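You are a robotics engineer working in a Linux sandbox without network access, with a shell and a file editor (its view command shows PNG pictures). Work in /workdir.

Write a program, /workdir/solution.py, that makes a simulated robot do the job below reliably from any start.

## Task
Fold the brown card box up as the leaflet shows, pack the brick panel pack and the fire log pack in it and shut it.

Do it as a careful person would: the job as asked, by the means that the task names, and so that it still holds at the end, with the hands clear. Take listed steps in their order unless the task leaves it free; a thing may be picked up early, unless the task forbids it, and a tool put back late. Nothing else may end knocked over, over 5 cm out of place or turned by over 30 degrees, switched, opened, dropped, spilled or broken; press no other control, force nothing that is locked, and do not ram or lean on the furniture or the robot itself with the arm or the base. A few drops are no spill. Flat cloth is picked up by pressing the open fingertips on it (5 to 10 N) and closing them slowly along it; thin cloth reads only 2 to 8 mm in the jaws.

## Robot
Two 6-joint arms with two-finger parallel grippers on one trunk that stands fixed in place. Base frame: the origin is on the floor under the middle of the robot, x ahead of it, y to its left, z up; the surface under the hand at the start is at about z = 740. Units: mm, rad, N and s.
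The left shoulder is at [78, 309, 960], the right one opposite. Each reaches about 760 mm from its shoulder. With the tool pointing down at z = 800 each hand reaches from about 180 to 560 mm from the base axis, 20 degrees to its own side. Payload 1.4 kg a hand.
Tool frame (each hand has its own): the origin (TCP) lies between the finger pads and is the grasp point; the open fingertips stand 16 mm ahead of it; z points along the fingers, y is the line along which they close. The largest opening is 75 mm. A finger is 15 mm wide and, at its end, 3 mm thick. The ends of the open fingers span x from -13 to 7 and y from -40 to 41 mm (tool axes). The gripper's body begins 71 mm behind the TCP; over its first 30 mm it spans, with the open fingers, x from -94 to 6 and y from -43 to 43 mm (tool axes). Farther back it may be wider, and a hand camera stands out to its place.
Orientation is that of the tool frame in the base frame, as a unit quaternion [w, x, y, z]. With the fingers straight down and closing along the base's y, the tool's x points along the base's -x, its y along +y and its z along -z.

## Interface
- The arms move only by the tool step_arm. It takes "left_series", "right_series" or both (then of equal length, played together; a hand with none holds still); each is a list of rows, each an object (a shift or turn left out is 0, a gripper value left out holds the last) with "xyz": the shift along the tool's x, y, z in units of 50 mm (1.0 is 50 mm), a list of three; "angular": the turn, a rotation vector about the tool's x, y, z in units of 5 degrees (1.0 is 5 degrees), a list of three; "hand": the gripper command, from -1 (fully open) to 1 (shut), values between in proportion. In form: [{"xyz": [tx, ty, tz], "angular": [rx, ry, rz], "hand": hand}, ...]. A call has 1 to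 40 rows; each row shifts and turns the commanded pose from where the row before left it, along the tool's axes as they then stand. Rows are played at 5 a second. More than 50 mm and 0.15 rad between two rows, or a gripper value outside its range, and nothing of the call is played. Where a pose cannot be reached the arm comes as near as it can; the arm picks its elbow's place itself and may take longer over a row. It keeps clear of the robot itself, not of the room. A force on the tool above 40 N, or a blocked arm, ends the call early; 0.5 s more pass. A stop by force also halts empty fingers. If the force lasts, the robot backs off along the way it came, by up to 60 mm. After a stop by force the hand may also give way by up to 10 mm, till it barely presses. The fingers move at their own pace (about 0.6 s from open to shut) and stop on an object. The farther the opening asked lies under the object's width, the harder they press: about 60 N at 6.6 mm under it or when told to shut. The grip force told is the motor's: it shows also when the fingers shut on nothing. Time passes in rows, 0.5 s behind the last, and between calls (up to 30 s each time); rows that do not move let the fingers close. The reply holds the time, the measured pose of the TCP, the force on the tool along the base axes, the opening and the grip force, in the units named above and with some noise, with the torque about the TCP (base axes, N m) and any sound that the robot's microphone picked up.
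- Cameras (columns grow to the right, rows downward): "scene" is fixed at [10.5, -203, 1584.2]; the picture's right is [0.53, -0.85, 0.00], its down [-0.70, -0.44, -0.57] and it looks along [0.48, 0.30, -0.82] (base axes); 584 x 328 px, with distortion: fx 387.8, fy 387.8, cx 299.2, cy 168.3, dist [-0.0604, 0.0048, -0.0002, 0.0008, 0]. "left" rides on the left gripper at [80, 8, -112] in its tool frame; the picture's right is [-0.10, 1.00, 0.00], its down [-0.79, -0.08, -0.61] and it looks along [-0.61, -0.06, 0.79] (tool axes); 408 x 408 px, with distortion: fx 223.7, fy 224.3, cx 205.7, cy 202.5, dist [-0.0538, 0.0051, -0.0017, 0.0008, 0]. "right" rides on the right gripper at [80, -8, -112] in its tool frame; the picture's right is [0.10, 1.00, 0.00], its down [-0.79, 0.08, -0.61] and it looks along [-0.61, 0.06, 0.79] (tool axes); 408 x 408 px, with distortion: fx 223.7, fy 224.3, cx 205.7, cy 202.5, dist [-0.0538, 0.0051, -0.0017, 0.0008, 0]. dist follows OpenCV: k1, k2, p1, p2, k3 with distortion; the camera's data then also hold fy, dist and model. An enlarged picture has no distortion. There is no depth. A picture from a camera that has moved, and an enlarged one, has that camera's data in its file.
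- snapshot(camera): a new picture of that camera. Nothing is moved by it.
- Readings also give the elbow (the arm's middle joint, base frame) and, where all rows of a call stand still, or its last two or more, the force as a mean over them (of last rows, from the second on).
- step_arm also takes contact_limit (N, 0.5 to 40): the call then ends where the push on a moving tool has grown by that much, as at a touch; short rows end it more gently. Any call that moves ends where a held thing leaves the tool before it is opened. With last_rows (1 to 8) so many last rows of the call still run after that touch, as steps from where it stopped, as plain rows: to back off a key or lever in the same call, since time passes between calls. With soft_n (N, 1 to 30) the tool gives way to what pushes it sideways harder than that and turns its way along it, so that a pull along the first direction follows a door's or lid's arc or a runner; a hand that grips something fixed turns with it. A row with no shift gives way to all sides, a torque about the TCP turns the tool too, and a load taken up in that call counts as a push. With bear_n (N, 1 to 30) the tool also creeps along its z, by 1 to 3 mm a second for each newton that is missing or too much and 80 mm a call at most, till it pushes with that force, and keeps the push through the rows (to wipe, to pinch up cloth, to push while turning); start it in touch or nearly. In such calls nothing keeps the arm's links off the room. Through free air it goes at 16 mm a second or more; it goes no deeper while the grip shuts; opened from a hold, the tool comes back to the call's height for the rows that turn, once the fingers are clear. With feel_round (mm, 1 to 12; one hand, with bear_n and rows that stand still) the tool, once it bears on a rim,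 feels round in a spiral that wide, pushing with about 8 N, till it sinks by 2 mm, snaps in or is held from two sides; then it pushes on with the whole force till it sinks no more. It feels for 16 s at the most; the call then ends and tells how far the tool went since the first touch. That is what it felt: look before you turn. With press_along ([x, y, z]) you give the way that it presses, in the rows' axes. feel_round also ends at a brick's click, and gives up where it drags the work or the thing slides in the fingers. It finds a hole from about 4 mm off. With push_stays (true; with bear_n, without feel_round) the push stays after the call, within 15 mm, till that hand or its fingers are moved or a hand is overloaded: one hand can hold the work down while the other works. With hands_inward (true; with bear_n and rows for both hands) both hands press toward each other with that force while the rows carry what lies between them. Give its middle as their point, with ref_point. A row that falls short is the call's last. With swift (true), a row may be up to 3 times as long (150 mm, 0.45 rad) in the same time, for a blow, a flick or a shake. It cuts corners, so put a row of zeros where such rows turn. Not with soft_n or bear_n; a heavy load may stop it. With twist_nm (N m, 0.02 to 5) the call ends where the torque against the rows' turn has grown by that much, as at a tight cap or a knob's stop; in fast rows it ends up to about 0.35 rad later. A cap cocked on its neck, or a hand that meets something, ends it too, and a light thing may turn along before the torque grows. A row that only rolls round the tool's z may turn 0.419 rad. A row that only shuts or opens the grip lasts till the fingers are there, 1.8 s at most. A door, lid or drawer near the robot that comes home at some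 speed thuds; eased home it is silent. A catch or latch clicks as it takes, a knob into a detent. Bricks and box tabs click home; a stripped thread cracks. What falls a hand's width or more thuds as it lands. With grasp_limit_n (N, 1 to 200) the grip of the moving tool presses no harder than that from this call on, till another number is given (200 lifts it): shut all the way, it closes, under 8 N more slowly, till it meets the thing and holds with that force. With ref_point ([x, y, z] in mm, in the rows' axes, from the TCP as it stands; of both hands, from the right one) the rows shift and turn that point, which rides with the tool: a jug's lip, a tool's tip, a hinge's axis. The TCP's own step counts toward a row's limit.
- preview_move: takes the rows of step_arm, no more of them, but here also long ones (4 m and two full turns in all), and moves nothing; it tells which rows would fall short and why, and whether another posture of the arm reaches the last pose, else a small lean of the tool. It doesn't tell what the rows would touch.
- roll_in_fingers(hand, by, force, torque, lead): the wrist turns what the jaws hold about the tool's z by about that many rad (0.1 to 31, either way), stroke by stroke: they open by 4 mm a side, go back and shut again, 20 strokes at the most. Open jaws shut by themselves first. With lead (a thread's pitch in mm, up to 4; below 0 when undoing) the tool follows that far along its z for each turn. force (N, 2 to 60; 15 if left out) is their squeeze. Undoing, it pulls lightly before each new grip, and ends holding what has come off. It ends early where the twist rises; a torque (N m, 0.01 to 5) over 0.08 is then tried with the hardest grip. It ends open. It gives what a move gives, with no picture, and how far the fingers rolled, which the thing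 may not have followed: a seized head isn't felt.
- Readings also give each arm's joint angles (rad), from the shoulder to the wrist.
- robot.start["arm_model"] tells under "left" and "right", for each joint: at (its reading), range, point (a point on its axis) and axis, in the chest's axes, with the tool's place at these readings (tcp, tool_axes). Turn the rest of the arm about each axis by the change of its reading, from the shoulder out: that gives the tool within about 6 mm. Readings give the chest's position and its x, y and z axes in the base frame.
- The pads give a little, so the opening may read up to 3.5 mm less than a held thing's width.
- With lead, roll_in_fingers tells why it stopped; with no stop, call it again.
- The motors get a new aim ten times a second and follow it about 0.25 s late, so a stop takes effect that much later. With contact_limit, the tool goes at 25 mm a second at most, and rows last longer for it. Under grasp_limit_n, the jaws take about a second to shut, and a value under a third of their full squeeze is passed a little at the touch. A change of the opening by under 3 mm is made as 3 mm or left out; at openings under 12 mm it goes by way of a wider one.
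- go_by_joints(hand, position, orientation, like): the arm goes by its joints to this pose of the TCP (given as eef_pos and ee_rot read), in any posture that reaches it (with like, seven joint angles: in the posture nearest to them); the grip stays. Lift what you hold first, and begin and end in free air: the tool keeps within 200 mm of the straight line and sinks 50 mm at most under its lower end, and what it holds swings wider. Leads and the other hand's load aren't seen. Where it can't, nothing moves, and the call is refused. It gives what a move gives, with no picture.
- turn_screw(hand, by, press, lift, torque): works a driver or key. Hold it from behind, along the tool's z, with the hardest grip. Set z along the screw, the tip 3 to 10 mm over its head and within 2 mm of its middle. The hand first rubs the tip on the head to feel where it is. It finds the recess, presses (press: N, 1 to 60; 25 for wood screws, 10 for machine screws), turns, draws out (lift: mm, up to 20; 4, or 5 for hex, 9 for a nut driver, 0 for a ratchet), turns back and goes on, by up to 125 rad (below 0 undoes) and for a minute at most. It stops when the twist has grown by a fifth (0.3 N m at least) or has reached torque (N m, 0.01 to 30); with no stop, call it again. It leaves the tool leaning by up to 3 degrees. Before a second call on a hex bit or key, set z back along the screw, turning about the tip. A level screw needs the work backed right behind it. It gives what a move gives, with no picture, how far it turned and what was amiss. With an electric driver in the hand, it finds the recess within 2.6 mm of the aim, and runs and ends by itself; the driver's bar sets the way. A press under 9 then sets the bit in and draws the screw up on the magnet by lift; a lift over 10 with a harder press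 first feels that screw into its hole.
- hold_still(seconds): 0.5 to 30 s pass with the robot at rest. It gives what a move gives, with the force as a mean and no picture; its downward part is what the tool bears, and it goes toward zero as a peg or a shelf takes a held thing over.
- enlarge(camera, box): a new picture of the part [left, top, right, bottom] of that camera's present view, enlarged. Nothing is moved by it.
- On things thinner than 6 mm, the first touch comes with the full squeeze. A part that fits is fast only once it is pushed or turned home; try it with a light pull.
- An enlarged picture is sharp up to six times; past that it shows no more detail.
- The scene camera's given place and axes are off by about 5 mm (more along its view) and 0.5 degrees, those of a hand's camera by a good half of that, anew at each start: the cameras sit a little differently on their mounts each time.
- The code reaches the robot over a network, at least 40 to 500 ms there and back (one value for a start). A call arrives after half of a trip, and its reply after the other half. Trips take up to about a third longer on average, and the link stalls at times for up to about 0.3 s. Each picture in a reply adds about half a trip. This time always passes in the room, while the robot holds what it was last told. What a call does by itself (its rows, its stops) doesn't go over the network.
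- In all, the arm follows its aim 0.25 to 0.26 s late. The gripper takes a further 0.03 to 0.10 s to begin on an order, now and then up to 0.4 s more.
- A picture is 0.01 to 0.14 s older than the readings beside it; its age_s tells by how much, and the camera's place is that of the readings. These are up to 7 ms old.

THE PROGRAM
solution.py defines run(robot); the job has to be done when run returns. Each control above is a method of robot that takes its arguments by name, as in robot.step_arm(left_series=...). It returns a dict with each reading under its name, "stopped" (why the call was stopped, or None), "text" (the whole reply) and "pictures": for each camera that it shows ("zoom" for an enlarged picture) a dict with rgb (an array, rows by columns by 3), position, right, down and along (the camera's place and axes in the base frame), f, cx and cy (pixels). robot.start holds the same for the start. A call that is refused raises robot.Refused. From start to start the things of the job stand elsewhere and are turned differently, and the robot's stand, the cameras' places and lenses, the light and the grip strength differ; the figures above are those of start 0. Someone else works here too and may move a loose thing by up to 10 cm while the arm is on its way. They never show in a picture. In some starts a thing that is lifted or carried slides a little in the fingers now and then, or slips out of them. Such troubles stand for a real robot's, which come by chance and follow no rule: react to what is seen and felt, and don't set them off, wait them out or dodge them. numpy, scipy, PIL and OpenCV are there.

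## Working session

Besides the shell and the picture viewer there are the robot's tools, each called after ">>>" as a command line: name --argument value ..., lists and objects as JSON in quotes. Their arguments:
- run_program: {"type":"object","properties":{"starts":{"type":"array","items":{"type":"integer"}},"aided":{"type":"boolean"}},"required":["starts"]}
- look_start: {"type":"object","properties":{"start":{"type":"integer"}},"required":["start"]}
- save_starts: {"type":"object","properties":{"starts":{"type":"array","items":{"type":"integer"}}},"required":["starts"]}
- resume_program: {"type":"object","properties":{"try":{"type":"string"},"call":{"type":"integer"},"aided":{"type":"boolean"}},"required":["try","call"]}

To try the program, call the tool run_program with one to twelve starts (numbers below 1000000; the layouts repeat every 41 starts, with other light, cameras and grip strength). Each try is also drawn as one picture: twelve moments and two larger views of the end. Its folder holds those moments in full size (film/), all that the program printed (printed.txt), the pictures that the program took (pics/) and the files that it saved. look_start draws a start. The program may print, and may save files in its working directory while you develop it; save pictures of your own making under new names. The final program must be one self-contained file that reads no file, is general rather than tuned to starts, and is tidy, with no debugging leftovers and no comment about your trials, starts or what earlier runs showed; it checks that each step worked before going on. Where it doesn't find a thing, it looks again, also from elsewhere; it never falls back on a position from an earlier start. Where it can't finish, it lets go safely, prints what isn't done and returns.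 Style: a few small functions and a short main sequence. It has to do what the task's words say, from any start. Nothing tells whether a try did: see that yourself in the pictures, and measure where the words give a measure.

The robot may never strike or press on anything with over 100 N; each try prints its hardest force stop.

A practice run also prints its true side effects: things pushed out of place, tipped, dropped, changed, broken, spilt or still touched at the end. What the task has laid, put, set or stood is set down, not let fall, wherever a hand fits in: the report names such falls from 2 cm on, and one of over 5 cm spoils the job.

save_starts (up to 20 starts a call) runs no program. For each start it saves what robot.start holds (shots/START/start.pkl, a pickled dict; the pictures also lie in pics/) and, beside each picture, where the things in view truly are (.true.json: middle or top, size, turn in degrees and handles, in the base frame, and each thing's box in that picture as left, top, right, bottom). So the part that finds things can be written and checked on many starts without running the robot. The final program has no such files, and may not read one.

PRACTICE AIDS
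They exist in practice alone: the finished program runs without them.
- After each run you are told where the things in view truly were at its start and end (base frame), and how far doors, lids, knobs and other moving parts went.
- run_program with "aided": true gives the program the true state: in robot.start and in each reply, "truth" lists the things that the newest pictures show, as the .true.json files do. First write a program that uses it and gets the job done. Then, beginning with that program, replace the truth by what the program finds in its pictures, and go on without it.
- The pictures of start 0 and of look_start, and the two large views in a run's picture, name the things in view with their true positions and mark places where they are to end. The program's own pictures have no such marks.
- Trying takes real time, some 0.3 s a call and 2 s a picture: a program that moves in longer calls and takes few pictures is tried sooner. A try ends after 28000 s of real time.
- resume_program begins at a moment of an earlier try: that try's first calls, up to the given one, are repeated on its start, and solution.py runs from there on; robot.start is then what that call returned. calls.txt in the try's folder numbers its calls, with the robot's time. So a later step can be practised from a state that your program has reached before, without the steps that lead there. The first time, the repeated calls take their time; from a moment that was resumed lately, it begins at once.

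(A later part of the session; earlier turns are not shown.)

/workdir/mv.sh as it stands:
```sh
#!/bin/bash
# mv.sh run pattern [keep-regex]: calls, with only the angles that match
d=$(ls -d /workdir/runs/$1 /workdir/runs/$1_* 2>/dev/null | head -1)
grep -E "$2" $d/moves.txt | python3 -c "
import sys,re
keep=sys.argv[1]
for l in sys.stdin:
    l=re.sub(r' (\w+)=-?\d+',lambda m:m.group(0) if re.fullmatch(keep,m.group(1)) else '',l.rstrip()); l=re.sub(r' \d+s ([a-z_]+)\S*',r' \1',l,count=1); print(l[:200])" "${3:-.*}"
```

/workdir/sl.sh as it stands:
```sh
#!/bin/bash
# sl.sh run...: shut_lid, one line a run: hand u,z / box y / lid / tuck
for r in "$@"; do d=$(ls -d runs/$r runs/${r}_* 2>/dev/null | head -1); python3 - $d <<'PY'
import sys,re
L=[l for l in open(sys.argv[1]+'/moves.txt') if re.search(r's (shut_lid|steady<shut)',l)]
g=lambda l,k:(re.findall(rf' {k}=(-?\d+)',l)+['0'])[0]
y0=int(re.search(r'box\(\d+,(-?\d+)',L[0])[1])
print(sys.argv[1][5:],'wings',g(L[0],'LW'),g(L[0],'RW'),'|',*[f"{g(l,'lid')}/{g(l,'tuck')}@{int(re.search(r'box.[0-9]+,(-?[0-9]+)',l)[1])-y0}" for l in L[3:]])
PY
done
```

```bash
cd /workdir; sed -i "s|{g(l,'lid')}/|{int(g(l,'lid'))+int(g(l,'back'))-90}/|" sl.sh; ./sl.sh 074_start{4,0,8,13} 073_start{5,7,9,10,17} 079 | sed -E 's/\| ([^ ]+ ){3}/| /'; for r in 074_start0 073_start5 073_start9; do ./mv.sh $r ' shut_lid' 'back|lid|tuck' | sed -n '9,15p' | sed -E 's/ w[0-9.]+//g; s/shut_lid //' | cut -c1-170; done
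```

```text
074_start4 wings 94 90 | 52/55@-1 47/55@-10 55/55@-10 55/64@-10 50/95@-11 50/106@-12 50/121@-14 51/134@-16 55/137@-19 57/138@-19 65/73@-19 82/59@-19 83/53@-19 9/64@-21
074_start0 wings 90 88 | 55/58@0 54/58@-4 60/58@-6 60/59@-6 63/73@-4 64/76@0 65/91@0 65/105@0 71/106@0 77/94@4 78/94@4 91/86@4 93/85@4 93/85@4
074_start8 wings 93 89 | 59/59@0 58/59@-2 62/59@-7 62/59@-7 64/72@-7 66/80@-6 68/88@-4 67/105@-3 73/105@-3 74/102@-2 78/94@-1 91/86@-1 93/84@-1 93/84@-1
074_start13 wings 85 89 | 53/55@0 54/55@-1 60/55@-4 60/60@-4 62/74@-4 64/79@-1 65/89@-1 65/104@-1 70/107@-1 73/104@1 75/94@2 90/87@2 92/86@2 92/86@2
073_start5 wings 90 90 | 53/53@0 52/53@-2 59/53@-4 59/60@-4 63/69@-3 65/82@-2 65/94@-2 63/109@-2 68/115@-2 71/114@-2 74/94@-2 90/87@-2 93/84@-1 93/84@-1
073_start7 wings 92 90 | 56/53@1 56/53@-1 62/53@-4 62/54@-4 63/65@-5 66/73@-3 66/87@-3 65/101@-3 71/102@-3 75/98@-1 77/94@0 92/86@0 93/84@0 93/84@0
073_start9 wings 91 90 | 57/54@0 57/54@-2 63/54@-6 64/54@-6 66/64@-6 69/65@-1 68/80@-1 69/94@-1 74/96@1 78/93@2 81/93@3 93/86@3 93/86@2 94/84@2
073_start10 wings 94 91 | 53/58@0 52/58@-3 60/58@-5 60/58@-5 62/75@-4 64/80@-3 64/92@-2 65/108@-2 69/110@-2 72/108@-2 75/94@0 90/88@0 92/86@0 92/86@0
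073_start17 wings 97 90 | 56/58@-1 55/58@-5 60/58@-10 60/59@-10 64/69@-6 67/74@-2 68/88@-2 67/105@-2 73/106@-1 75/102@0 78/94@0 92/85@0 93/84@0 93/84@0
079_start4 wings 94 90 | 54/55@0 54/55@-2 60/55@-7 61/55@-7 65/61@-7 67/61@-6 70/61@0 72/68@1 72/77@5 72/77@6 72/77@6 80/56@7 85/39@7 86/32@7 19/44@6 13/45@6 13/45@6 13/45@6 30/45@6 34/45@6 50/45@5 59/45@5 59/45@5 67/45@5 67/45@5 67/46@5 67/48@5 68/62@6 67/77@6 68/93@6 73/94@7 78/93@9 80/93@9 93/84@9 93/84@9 93/84@9
#847 R[-70.7 0.7 102.6] e[0.3 0.7 0.1] box(377,-75;89) back=91 lid=59 tuck=59
#848 L[39.4 0.1 63.3] e[0.2 0.1 1.9] R[-63.4 -0.4 90.8] e[0.2 -0.4 0.3] box(378,-73;89) back=88 lid=65 tuck=73
#849 L[37.4 -0.9 63.9] e[-1.8 -0.9 2.5] R[-59. -0.6 84.4] e[0.4 -0.6 -0.4] box(378,-69;89) back=86 lid=68 tuck=76
#850 L[37.4 -0.9 64.] e[-1.8 -0.9 2.5] R[-53.4 -0.3 79.4] e[1.2 -0.3 -1.4] box(378,-69;89) back=86 lid=69 tuck=91
#851 L[37.9 -0.2 62.] e[-1.1 -0.3 1.1] R[-46.7 -0. 77.3] e[3. -0.1 1.1] box(378,-69;89) back=86 lid=69 tuck=105
#852 L[35.2 -0.7 60.4] e[-2.7 -0.7 2.8] R[-48.7 0. 66.5] e[3.4 0. 2.4] box(378,-69;89) back=87 lid=74 tuck=106
#853 L[39.2 -1.3 54.1] e[2.1 -1.3 0.1] box(378,-65;88) back=86 lid=81 tuck=94
#786 R[-71.7 -1.6 103.7] e[-0.7 -1.6 1.2] box(376,-76;90) back=91 lid=58 tuck=60
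#789 L[35.2 -3.4 64.5] e[-4. -3.4 3.] R[-64.8 -0.2 91.3] e[-1.1 -0.2 0.9] box(376,-75;90) back=87 lid=66 tuck=69
#790 L[34.7 -4.1 65.4] e[-4.5 -4.1 4.] R[-61. -0.1 83.1] e[-1.6 -0.1 -1.7] box(376,-74;90) back=87 lid=68 tuck=82
#791 L[34.7 -4.1 65.4] e[-4.5 -4.1 4.] R[-56.1 0.4 80.5] e[-1.5 0.4 -0.4] box(376,-74;90) back=87 lid=68 tuck=94
#792 L[34.9 -2.8 63.4] e[-4.1 -2.8 2.4] R[-48.4 1.2 76.] e[1.3 1.2 -0.2] box(376,-74;90) back=86 lid=67 tuck=109
#793 L[31.8 -3.8 62.3] e[-6.1 -3.8 4.6] R[-47.8 2. 67.1] e[4.3 1.9 3.] box(376,-74;90) back=88 lid=70 tuck=115
#794 L[32.8 -4.3 59.9] e[-4.4 -4.3 5.9] box(376,-74;90) back=88 lid=73 tuck=114
#860 R[-72.2 1.1 102.6] e[-1.2 1.1 0.1] box(361,22;90) back=91 lid=63 tuck=54
#862 L[39.6 1.8 58.4] e[0.4 1.8 -3.1] R[-66.1 -0.4 91.5] e[-2.5 -0.5 1.1] box(361,22;90) back=89 lid=67 tuck=64
#863 L[37.8 0.7 59.] e[-1.4 0.7 -2.4] R[-60.2 -1.4 84.9] e[-0.8 -1.5 0.2] box(361,27;90) back=87 lid=72 tuck=65
#864 L[37.8 0.7 59.] e[-1.4 0.7 -2.4] R[-56.2 -1.2 81.8] e[-1.6 -1.2 1.] box(361,27;90) back=86 lid=72 tuck=80
#865 L[37.2 0.3 59.] e[-1.8 0.3 -1.9] R[-50.3 -0.6 79.1] e[-0.6 -0.6 2.9] box(361,27;90) back=85 lid=74 tuck=94
#866 L[37.2 0.4 56.5] e[-0.8 0.4 -1.1] R[-50. -0.7 68.6] e[2.2 -0.8 4.5] box(362,29;90) back=86 lid=78 tuck=96
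#867 L[38.2 -0. 53.2] e[1.1 -0. -0.8] box(362,30;90) back=86 lid=82 tuck=93
```

```bash
cd /workdir; ls; wc -l src/*; cat mk.sh sl.sh
```

```text
__pycache__
dev
dry.sh
drys.sh
geo0.py
lg.sh
lgs.sh
lifts.sh
lk.sh
mk.sh
mv.sh
off.sh
pics
runs
shots
sl.sh
sm.sh
solution.py
src
src_old1
src_old2
start0
   57 src/00_head.py
   71 src/05_model.py
   31 src/08_hand.py
  223 src/10_arm.py
   71 src/20_cell.py
  204 src/25_sight.py
  127 src/28_moves.py
  126 src/30_calib.py
  191 src/40_packs.py
  352 src/50_fold.py
   83 src/90_main.py
 1536 total
#!/bin/bash
# mk.sh "box pack map" STOP [run-prefix checkpoint] ; EXTRA=file adds dev code
cd /workdir
CK=None
if [ -n "$3" ]; then D=$(ls -d /workdir/runs/$3 /workdir/runs/$3_* 2>/dev/null | head -1); CK="'$D/ck_$4.pkl'"; echo "$(basename $D) $(grep "checkpoint $4 " $D/log.txt)"; fi
{ cat src/*.py; echo; echo "CK=$CK; AID='$1'; STOP=${2:-99}; RETRY=${RETRY:-0}"; cat dev/harness.py $EXTRA; } > solution.py
python3 -m py_compile solution.py
#!/bin/bash
# sl.sh run...: shut_lid, one line a run: hand u,z / box y / lid / tuck
for r in "$@"; do d=$(ls -d runs/$r runs/${r}_* 2>/dev/null | head -1); python3 - $d <<'PY'
import sys,re
L=[l for l in open(sys.argv[1]+'/moves.txt') if re.search(r's (shut_lid|steady<shut)',l)]
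g=lambda l,k:(re.findall(rf' {k}=(-?\d+)',l)+['0'])[0]
y0=int(re.search(r'box\(\d+,(-?\d+)',L[0])[1])
print(sys.argv[1][5:],'wings',g(L[0],'LW'),g(L[0],'RW'),'|',*[f"{int(g(l,'lid'))+int(g(l,'back'))-90}/{g(l,'tuck')}@{int(re.search(r'box.[0-9]+,(-?[0-9]+)',l)[1])-y0}" for l in L[3:]])
PY
done
```

```bash
cd /workdir; for f in src/*; do echo "#### $f"; done; cat $(ls src/*.py | tail -2)
```

```text
#### src/00_head.py
#### src/05_model.py
#### src/08_hand.py
#### src/10_arm.py
#### src/20_cell.py
#### src/25_sight.py
#### src/28_moves.py
#### src/30_calib.py
#### src/40_packs.py
#### src/50_fold.py
#### src/90_main.py
# ---------------------------------------------------------------- moving the box

def drag(cell, place, force=9):
    """Slide the flat blank to that place with both hands' fingers pressed on it."""
    start, grips = cell.place, {}
    count = int(max(np.linalg.norm((place - start)[:2]) / 10, abs(place[2] - start[2]) / 4)) + 2
    for arm in cell.arms:
        v = min(100, max(30, (cell.edge - 20 - start[1]) / cosd(start[2]))) if arm is cell.left else -110
        u, ends = np.clip(290 - cell.at(0, v, 0)[0], 0, 50), []
        for cell.place in (place, start):
            ends.append(cell.turn @ within_reach(arm, cell.turn.T @ tool(0, 12 * arm.sign), vec(u, v, 0), vec(u, v, 85)))
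        hold(arm, u, v, cell.turn.T @ ends[1], 85, force)
        grips[arm] = (u, v, arm.meant()[1], ends[0])
    series = {arm: [] for arm in grips}
    for share in np.arange(1, count + 1) / count:
        cell.place = start + (place - start) * share
        for arm, (u, v, first, last) in grips.items():
            R = first @ rmat(rvec(first.T @ last) * share)
            p = cell.at(u, v, THICK - foremost(R, -UP)[2])
            series[arm] += arm.rows(arm.line([(p, R)], 50), force * (0.55 * unit(p - arm.meant()[0]) - UP))
    cell.play(series, rest=2)
    cell.play({arm: arm.rows(arm.line([(arm.pose()[0] + UP * z, None) for z in (4, 12, 85)], 20)) for arm in grips})


def shift(cell, place):
    """Take the box by its right side wall and slide it to that place."""
    arm, p, places = cell.right, vec(0, -76.5, 30), np.linspace(cell.place, place, 13)

    def poses(R, offset=0):
        return [(placed([p + offset], at)[0], rz(at[2]) @ R) for at in places]

    leaning = [tool(-lean, -lean / 4) for lean in range(0, 40, 4)]
    R = next((R for R in leaning if arm.reaches(poses(R)) and arm.reaches(poses(R, vec(0, -12, 60))[::12])), leaning[-1])
    away(cell.left)
    go(arm, p - [0, 7, 0], R, 90, grip=60)
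    arm.follow([(p, None, 0 * UP, 14)])
    if arm.clasp(25) > 0.8:
        arm.move(*poses(R), settle=True)
        cell.place = place
    arm.run([arm.goal], grip=36, rest=3)
    rise(arm, 90)


def bring(cell, place, loose=()):
    """See to it that the box lies at that place [x, y, heading]; the loose panels may move meanwhile."""
    for _ in range(5):
        if np.linalg.norm((cell.place - place)[:2]) < 15 and abs(cell.heading - place[2]) < 6:
            return
        attempt(cell, shift if cell.angles['right side'] > 60 else drag, cell, place)
        look(cell, loose)
    raise Failed('the box could not be moved to its place')


# ---------------------------------------------------------------- folding

def sprung_back(angle):
    """Where a crease comes to rest after it was bent so far."""
    return max(0, 0.645 * (angle - 11))


def lift(arm, name, along, length, squeeze=11, force=3.8, tilt=0, enough=42):
    """Raise a flap that lies flat: the lowest corner of one open finger presses on its edge and swings it up."""
    cell = arm.cell
    hinge, out, _ = crease(name, cell.angles, along)
    ahead = np.cross(out, UP) * np.sign(np.cross(out, UP) @ cell.turn[0])       # along the crease, away from the robot

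    def radial(angle):
        return out * cosd(angle) + UP * sind(angle)

    for tilt in range(tilt, 30, 2):
        R = rmat(np.cross(UP, 7 * out - tilt * ahead) * np.pi / 180) @ cell.turn.T @ DOWN
        R = rmat(np.cross(ahead, out) * np.radians(min(tilt, 8))) @ R
        if arm.reaches([(cell.at(*hinge + length * radial(a) - 20 * out + 16 * ahead), cell.turn @ R) for a in (0, 60)]):
            break
    edge = vec(*hinge[:2], 0.4) + out * length - foremost(R, -UP, (20 * np.sign(R[:, 1] @ out),))
    go(arm, edge + 7 * out + 5 * UP, R, 85, grip=40)
    arm.follow([(edge + 7 * out, None, -UP * down) for down in (1, 5)], pace=3, rest=2)
    edge[2] = cell.local(arm.pose()[0])[2]
    for inward, down in ((4, 3), (2, 6), (squeeze, 6)):
        arm.follow([(edge, None, -out * inward - UP * down)], pace=2, rest=2)
    centre, angle = cell.local(arm.pose()[0]) - length * out, 0
    for _ in range(9):
        push = force * radial(angle + 90) - (squeeze if angle < 30 else min(squeeze, 8)) * radial(angle)
        arm.follow([(edge + length * (radial(angle + 12) - out), None, push)], pace=50)
        p = cell.local(arm.pose()[0]) - centre
        if np.hypot(p[2], p @ out) < length - 10:
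            break
        before, angle = angle, max(angle, np.degrees(np.arctan2(p[2], p @ out)))
        force *= 1.15 if angle < before + 7 else 1
        if angle > enough:
            break
    cell.angles[name] = max(cell.angles[name], sprung_back(angle))
    p = arm.pose()[0]
    arm.run(arm.line([(p, None), (p + cell.turn @ (18 * out + 12 * UP), None)], 12, tolerance=np.inf))


def swing(arm, name, along, radius, first, last, force=0):
    """Push a flap round its crease with the shut fingers, from the first angle to the last; tells the way of the push."""
    (hinge, flat, square), R, steps = crease(name, arm.cell.angles, along), arm.cell.turn.T @ arm.meant()[1], []
    for a in np.linspace(first, last, int(abs(last - first) / 8) + 2):
        across = square * cosd(a) - flat * sind(a)
        p = hinge + (radius - 8 * ramp(a, 125, 80)) * (flat * cosd(a) + square * sind(a))
        steps.append((p - across * (THICK / 2 + foremost(R, across) @ across), R, across * force * min(1, abs(a - first) / 50)))
    arm.follow(steps)
    return across


def fold_flap(arm, name, along, length, leaning, lean, radius, last, seconds):
    """Lift a flap, get behind it and bend it so far beyond its place that it springs back to it.
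    leaning(degrees) gives the tool's axes with the wrist leaning away from the crease."""
    cell = arm.cell
    hinge, flat, _ = crease(name, cell.angles, along)
    for _ in range(3):
        if cell.angles[name] < 14:
            lift(arm, name, along, length)
    behind = hinge + flat * (length + 11) + UP * 8
    go(arm, behind, within_reach(arm, leaning(lean), behind + UP * 65, hinge - flat * 35 + UP * 80), 75)
    arm.insist(swing(arm, name, along, radius, 12, last, 3), 3, 9)
    cell.wait(seconds)
    swing(arm, name, along, radius, last, last / 2)
    cell.angles[name] = min(90, sprung_back(last))
    rise(arm, 85)


def fold_side(cell, arm):
    s = arm.sign
    hold(arm.other, 0, -32 * s, tool(-12, -14 * s))
    fold_flap(arm, arm.side + ' side', 0, 50.8, lambda lean: tool(0, lean * s), 20, 42, 157, 8)


def fold_wing(cell, arm):
    s = arm.sign
    hold(arm.other, 185, -40 * s, tool(-12, -17 * s), 85)
    fold_flap(arm, arm.side + ' wing', 182, 42.3, lambda lean: tool(0, lean * s), 14, 34, 154, 8)


def fold_tuck(cell):
    """The tuck is bent only part of the way, so that it later presses on the front wall and keeps the lid shut."""
    hold(cell.right, 150, 0, crosswise(0, -22), 85)
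    fold_flap(cell.left, 'tuck', 0, 42.5, lambda lean: crosswise(0, lean), 20, 34, 100, 3)


def fold_ear(cell, arm, end):
    """Pinch an ear of a raised side and bend it in, while the other hand holds the box at its far end."""
    s, e, side, name = arm.sign, 1 if end == 'back' else -1, arm.side + ' side', f'{arm.side} {end} ear'

    def pose(lean, angle, tilt=85):
        R, t = panel_frames({side: tilt, name: angle})[name]
        x, z = vec(-e, 0, 0), vec(0, -s, 0)
        return R @ vec(90 * e, 106 * s, 1.4) + t, R @ np.c_[x, np.cross(z, x), z] @ ry(-lean)

    def reached(lean):
        return [a for a in range(0 if e > 0 else 35, 151, 5)
                if arm.reaches([(cell.at(*pose(lean, b)[0]), cell.turn @ pose(lean, a)[1]) for b in (a, a if a > 50 else 0)])]

    lean = max((8, 12, 16) if e > 0 else (10, 5, 0), key=lambda lean: min(len(reached(lean)), 31 if e > 0 else 22))
    first, last = max(min(reached(lean), default=0), cell.angles[name]), max(reached(lean), default=0)
    if e > 0:
        hold(arm.other, max(-103, cell.near + 18 - cell.origin[0]), -45 * s, tool(-17, -25 * s, 90 * s), 90, 12)
    else:
        hold(arm.other, 135, -25 * s, tool(-10, -20 * s, 30 * s), 90, 12)
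    go(arm, pose(lean, cell.angles[name], cell.angles[side])[0] + vec(0, 5 * s, 0), pose(lean, first)[1], 75, grip=66)
    arm.follow([(*pose(lean, first), 0 * UP, 10)], pace=8)
    if arm.clasp(20) > 0.8:
        arm.follow([(*pose(lean, a), 0 * UP) for a in np.linspace(first, last, 15)[1:]], pace=20)
        cell.wait(8)
        arm.follow([(*pose(lean, a, 86), 0 * UP) for a in np.linspace(last, last * 0.6, 5)[1:]], pace=20)
        cell.angles[name] = sprung_back(last)
    arm.run([arm.goal], grip=30, rest=2)
    rise(arm, 85)


def hold_floor(cell):
    hold(cell.left, 6, 32, crosswise(0, 24), 85)


def lift_front(cell):
    hold_floor(cell)
    lift(cell.right, 'front', 0, 106, squeeze=6, force=1.5, tilt=8, enough=50)
    rise(cell.right, 110)


def far_finger(u, z, lean, opening=0, force=0, way=0):
    """The step that puts the right hand's finger that is nearer to the lid at (u, z)."""
    return (vec(u - opening / 2 * cosd(lean), 12, z - opening / 2 * sind(lean)), crosswise(-8 * ramp(u, -40, -120), -lean),
            force * vec(cosd(way), 0, sind(way)), opening)


def raise_front(arm):
    """Push the lifted front wall up and tip its top and inner wall over."""
    go(arm, *far_finger(-185, 35, 20)[:2], 110)
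    arc = [far_finger(-67 - 106 * cosd(a), 106 * sind(a) - 16, 20, 62 * (a > 55), 1.5, 90 - a) for a in (15, 25, 35, 45, 55, 60, 70, 80, 90)]
    for steps in ([far_finger(-185, 8, 20)] + arc[:5], arc[5:],
                  [far_finger(-48, 88, 20, 62, 3, -20), far_finger(-33, 78, 20, 62, 3.5, -45), far_finger(-24, 68, 24, 62, 4, -70)]):
        arm.follow(steps)


def raise_curled_front(arm):
    """The same for a wall that was rolled over before and has sprung back: the near finger pushes it up."""
    def near_finger(angle, gap, lean, opening, force=0):
        u, z = -64 - 40 * cosd(angle) - gap, 40 * sind(angle)
        return far_finger(u + opening * cosd(lean), z + opening * sind(lean), lean, opening, force, 90 - angle)

    front = arm.cell.angles['front']
    go(arm, *near_finger(front, 24, 40, 75)[:2], 110, grip=75)
    for angle, lean, opening in zip(np.linspace(front, 90, 4), (40, 40, 40, 36), (75, 75, 66, 54)):
        arm.follow([near_finger(angle, 2, lean, opening, 2.5)])
    arm.follow([far_finger(-24, 57, 24, 46, 4, -45)], rest=2)


def roll_front(cell):
    """Raise the front wall and curl its top and inner wall over the ears, till the open jaws straddle them."""
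    arm = cell.right
    hold_floor(cell)
    (raise_curled_front if cell.angles['top'] + cell.angles['inner'] > 45 else raise_front)(arm)
    cell.angles.update(front=90, top=90, inner=90)
    for u, z, force in ((-35, 60, 3), (-47, 59, 3), (-47, 55, 8), (-47, 52, 14), (-47, 54, 4)):    # crease the top well
        arm.follow([far_finger(u, z, 24, (u + 71) / cosd(24), force, -80)], pace=6, rest=2)
    for angle, lean, force in ((8, 22, 4), (24, 19, 7), (40, 16, 7), (52, 13, 7), (60, 11, 5)):
        u, z = -57 + 31 * cosd(angle), 53 - 31 * sind(angle)
        for more in (0, 2, 4, 6)[:1 if angle < 30 else 4]:
            arm.follow([far_finger(u, z, lean, (u + 71) / cosd(lean), force + more, -80 if angle < 30 else -108)], rest=2)
            if (arm.pose()[0] - arm.meant()[0])[2] < 9:
                break
    arm.follow([far_finger(u, z, lean, 32, 1, -90)], rest=2)


def astride(lean, depth, gap, force):
    """The step that takes the front wall so deep between the right hand's jaws, with a gap before the far finger."""
    opening = (9.5 + depth * sind(lean) + gap) / cosd(lean)
    p = vec(-65.4, 12, 53.6) + opening / 2 * vec(cosd(lean), 0, -sind(lean)) - depth * vec(sind(lean), 0, cosd(lean))
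    return p, crosswise(0, lean) @ ry(-5), -force * UP, opening


def lock_front(cell):
    """Rock the hand so that it lifts the inner wall's tabs over the floor to just short of their slots;
    then squeeze the double wall and lean on it, which drags the inner wall down till the tabs click home."""
    arm, clicks = cell.right, cell.clicks
    away(cell.left)
    for lean in (19, 21, 23, 23):
        arm.follow([astride(turn, 35, 16, 2.5) for turn in (0, lean / 2, lean)], rest=2)
        depth = min(33, (53.6 - cell.local(arm.pose()[0])[2] - arm.grip / 2 * sind(lean)) / cosd(lean))
        for turn, force in ((lean, 4), (lean / 2, 3), (0, 2)):
            cell.play({arm: arm.rows_through([astride(turn, depth, 4, force)], 4)}, rest=3, grasp_limit_n=16)
        if cell.clicks > clicks or arm.clasp(12) < 11.5:
            break
    for lean, force in ((0, 8), (5, 12), (10, 15), (14, 18), (17, 21), (17, 25), (0, 8)):
        if cell.clicks == clicks or lean == 0:
            cell.play({arm: arm.rows_through([(*astride(lean, depth, 0, force)[:3], 0)], 4)}, rest=3, grasp_limit_n=10)
    arm.run([arm.goal], push=-UP, rest=2)
    arm.run([], grip=44, rest=3)
    rise(arm, 80)


def fold_front(cell):
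    roll_front(cell)
    lock_front(cell)


def level_front(cell):
    arm, p = cell.right, vec(-57.5, 0, 55)
    away(cell.left)
    go(arm, p + 6 * UP, crosswise(0, 0, 90), 75)
    for force in (2, 12, 20, 26):
        arm.follow([(p - 2 * UP, None, -UP * force)], pace=3, rest=2)
    arm.follow([(p, None, -10 * UP), (p, None, 0 * UP), (p + 12 * UP, None, 0 * UP)])


def press_ear(cell, arm):
    """Bend a back ear all the way in, now that the front wall holds its side: the back wall would jam under its tip."""
    s, name = arm.sign, arm.side + ' back ear'
    hold(arm.other, 100, -45 * s, tool(-10, -17 * s), 85)
    go(arm, vec(105, 52 * s, 37), tool(-4, 20 * s), 85)
    arm.insist(swing(arm, name, 112 * s, 42, 55, 147, 1.5), 1.5, 4)
    cell.wait(8)
    swing(arm, name, 112 * s, 42, 147, 80)
    cell.angles[name] = sprung_back(147)
    rise(arm, 85)


# ---------------------------------------------------------------- shutting

def steady(cell):
    """The right hand presses on the front wall, leaning out of the lid's way."""
    R = crosswise(-14, -44)
    p = vec(-60.5, 0, 53.6) - foremost(R, -UP) * [1, 0, 1]
    go(cell.right, p + 6 * UP, R, 80)
    cell.right.follow([(p, None, -UP * force) for force in (1, 5, 10)], pace=4)


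def raise_lid(cell):
    """Pinch the tuck and lift the lid by it, so that the back wall's crease gives and a finger fits under the lid."""
    arm, bend = cell.left, cell.angles['tuck']

    def tuck(angle, along=16):
        back, turn = 0.92 * angle, min(angle + bend, 114)
        p = vec(64, 0, 1.4) + sum(r * vec(cosd(a), 0, sind(a)) for r, a in ((51, back), (118, angle), (along, turn)))
        return p, ry(90 - turn) @ crosswise(-26), vec(cosd(angle), 0, sind(angle)) * min(1.5, angle / 10)

    steady(cell)
    go(arm, *tuck(0, 55)[:2], 90, grip=28)
    arm.follow([tuck(0, 18)], pace=8)
    arm.clasp(20)
    arm.follow([tuck(angle) for angle in (5, 12, 22, 32, 42, 52, 62, 70)])
    cell.wait(5)
    arm.follow([(*tuck(angle)[:2], 0 * UP) for angle in (60, 50, 40, 32)])
    arm.run([arm.goal], grip=30, rest=2)
    arm.follow([(*tuck(32, 65)[:2], 0 * UP)])
    cell.angles['back'] = 26


def on_lid(back, lid, along, force, lean=33, opening=68):
    """The step that puts the leading finger of the open left hand on the outside of the lid."""
    inward, ahead = vec(-sind(back + lid), 0, cosd(back + lid)), vec(-cosd(lean), 0, sind(lean))
    p = vec(64 + 51 * cosd(back) + along * cosd(back + lid), 0, 1.4 + 51 * sind(back) + along * sind(back + lid)) - inward * 1.4
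    return p - ahead * (opening / 2 + (3 if ahead @ inward > 0 else 0)), crosswise(0, lean), inward * force, opening


def on_tuck(slope, bend, force, gap=0, along=27):
    """The step that puts the right hand's fingers on the outside of the tuck, with the back wall upright."""
    R, inward = crosswise(-14, -38), vec(-sind(slope + bend), 0, cosd(slope + bend))
    p = vec(66 + 118 * cosd(slope) + along * cosd(slope + bend), 0, 52.2 + 118 * sind(slope) + along * sind(slope + bend))
    return p - inward * (1.4 + gap + foremost(R, inward) @ inward), R, inward * force


def shut_lid(cell):
    """The left hand swings the lid over and down; the right one bends the tuck in behind the front wall."""
    left, right = cell.arms
    steady(cell)
    go(left, vec(290, 0, 32), crosswise(0, 33), 135, grip=68)
    for steps in ([(18, 2, 112, 0), (28, 4, 100, 0.5)], [(42, 7, 88, 1), (56, 11, 76, 1)], [(70, 17, 65, 1.5), (82, 25, 62, 2)],
                  [(89, 35, 61, 2)], [(90, 46, 60, 2)], [(90, 56, 60, 2)]):
        left.follow([on_lid(*step) for step in steps], pace=8, rest=2)
    cell.angles.update(back=90, lid=60)
    right.follow([(vec(u, 0, z), None, 0 * UP) for u, z in ((-66, 58), (-108, 66), (-108, 138))])
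    left.follow([on_lid(90, 65, 60, 2)], pace=8, rest=2)
    right.follow([on_tuck(154, 58, 0, gap=42, along=14)])
    right.settle()
    right.follow([on_tuck(154, 58, 0.5, along=18)], pace=6, rest=2)
    for slope, bend, force, counter in ((154, 62, 0.5, 0), (154, 78, 1.5, 0.5), (154, 92, 2.5, 1.5), (155, 105, 3.5, 2.5), (161, 104, 3.5, 2.5)):
        p, R, push, _ = on_lid(90, slope - 90, 60, 1.5, 33 - (slope - 154) * 0.8)
        cell.play({left: left.rows_through([(p, R, push - [counter, 0, 0])], 4),
                   right: right.rows_through([on_tuck(slope, bend, force)], 4)}, rest=2)
    left.follow([on_lid(90, 77, 60, 3, 23)], pace=4, rest=2)
    right.follow([(vec(-70, 0, 64), None, 0 * UP), (vec(-100, 0, 70), None, 0 * UP)], pace=6)
    away(right)
    left.follow([on_lid(90, 90, 62, 3, 15)], pace=4, rest=2)
    left.follow([on_lid(90, 90, 62, 4.5, 15)], rest=25)
    cell.angles.update(lid=90, tuck=88)
    left.follow([on_lid(90, 90, 62, 0, 15), (vec(45, 0, 80), None, 0 * UP), (vec(80, 0, 160), None, 0 * UP)], pace=5)


# ---------------------------------------------------------------- the job

def fold(cell, place, least, action, *arguments):
    """Do the action with the box at that place, till a look shows the panels folded at least so far (name: angle)."""
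    for _ in range(5):
        bring(cell, cell.places[place], least)
        attempt(cell, action, cell, *arguments)
        look(cell, least)
        if all(cell.angles[name] >= angle for name, angle in least.items()):
            return
    raise Failed(f'the {" and ".join(least)} would not stay folded')


def choose_places(cell):
    """Where the box is to lie [x, y, heading] for each part of the work: on the table, within reach, clear of things."""
    x, y = max(372, cell.near + 70), min(30, cell.edge - 292)
    tall = cell.obstacles[(cell.obstacles[:, 2] > TABLE + 110) & (cell.obstacles[:, 1] > y - 300)]
    cell.places = {'sides': vec(max(390, cell.near + 105), cell.middle, 0),
                   'front': vec(np.clip(tall[:, 0].min(initial=999) - 135, 330, x), y, 90),
                   'wings': vec(max(310, cell.near + 25), np.clip(cell.edge - 242, 0, 100), 0),
                   'tuck': vec(x, y, 90), 'lid': vec(x, max(y, -70), 90)}


def set_out(cell):
    """Find everything, slide the packs aside and the blank to where both hands can work on it."""
    calibrate(cell)
    post(cell.left, 320, 260, 0, 20)
    cell.edge = table_end(peer(cell.left), grid((430, 300), 200, 2))[1]
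    views = survey(cell)
    cell.near = table_end(views[-1], grid((280, -350), 90, 2).transpose(1, 0, 2)[::-1])[0]
    cell.middle = float(np.clip(cell.edge - 260, 0, 75))
    for name in PACKS:
        find_pack(cell, name, views)
    away(cell.left)
    cell.obstacles = map_obstacles(cell, views + overview(cell))
    choose_places(cell)
    away(cell.left)
    for name, aside in zip(sorted(PACKS, key=lambda name: cell.packs[name][0] + cell.packs[name][1]), (410, 310)):
        park(cell, name, cell.places['front'][1] - aside)
    look(cell)
    bring(cell, cell.places['sides'])
    calibrate(cell)


def fold_up(cell):
    """The leaflet's steps 2 to 6."""
    left, right = cell.arms
    for arm in (right, left):
        fold(cell, 'sides', {arm.side + ' side': 60}, fold_side, arm)
    for arm, end in ((left, 'back'), (right, 'back'), (right, 'front'), (left, 'front')):
        fold(cell, 'sides', {f'{arm.side} {end} ear': 50}, fold_ear, arm, end)
    fold(cell, 'front', {'front': 10}, lift_front)
    fold(cell, 'front', {'front': 76, 'top': 60, 'inner': 70}, fold_front)
    fold(cell, 'front', {'front': 76}, level_front)
    cell.angles.update({'left side': 89, 'right side': 89, 'front': 90, 'top': 90, 'inner': 90})
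    for arm in (right, left):
        fold(cell, 'wings', {arm.side + ' back ear': 80}, press_ear, arm)
    for arm in (right, left):
        fold(cell, 'wings', {arm.side + ' wing': 72}, fold_wing, arm)
    fold(cell, 'tuck', {'tuck': 40}, fold_tuck)


def fill(cell):
    for name in sorted(PACKS, key=lambda name: -cell.packs[name][1]):
        pack(cell, name, 27 if name == 'brick panel pack' else -29)


def shut(cell):
    fold(cell, 'lid', {'back': 14}, raise_lid)
    fold(cell, 'lid', {'back': 80, 'lid': 80}, shut_lid)


def run(robot):
    cell = Cell(robot)
    steps = {'setting out': set_out, 'folding the box': fold_up, 'packing': fill, 'shutting the lid': shut}
    try:
        for name, step in list(steps.items()):
            step(cell)
            del steps[name]
        print('The box is folded, packed and shut.')
    except Failed as trouble:
        let_go(cell)
        print(f'Not done: {", ".join(steps)} ({trouble}).')
```

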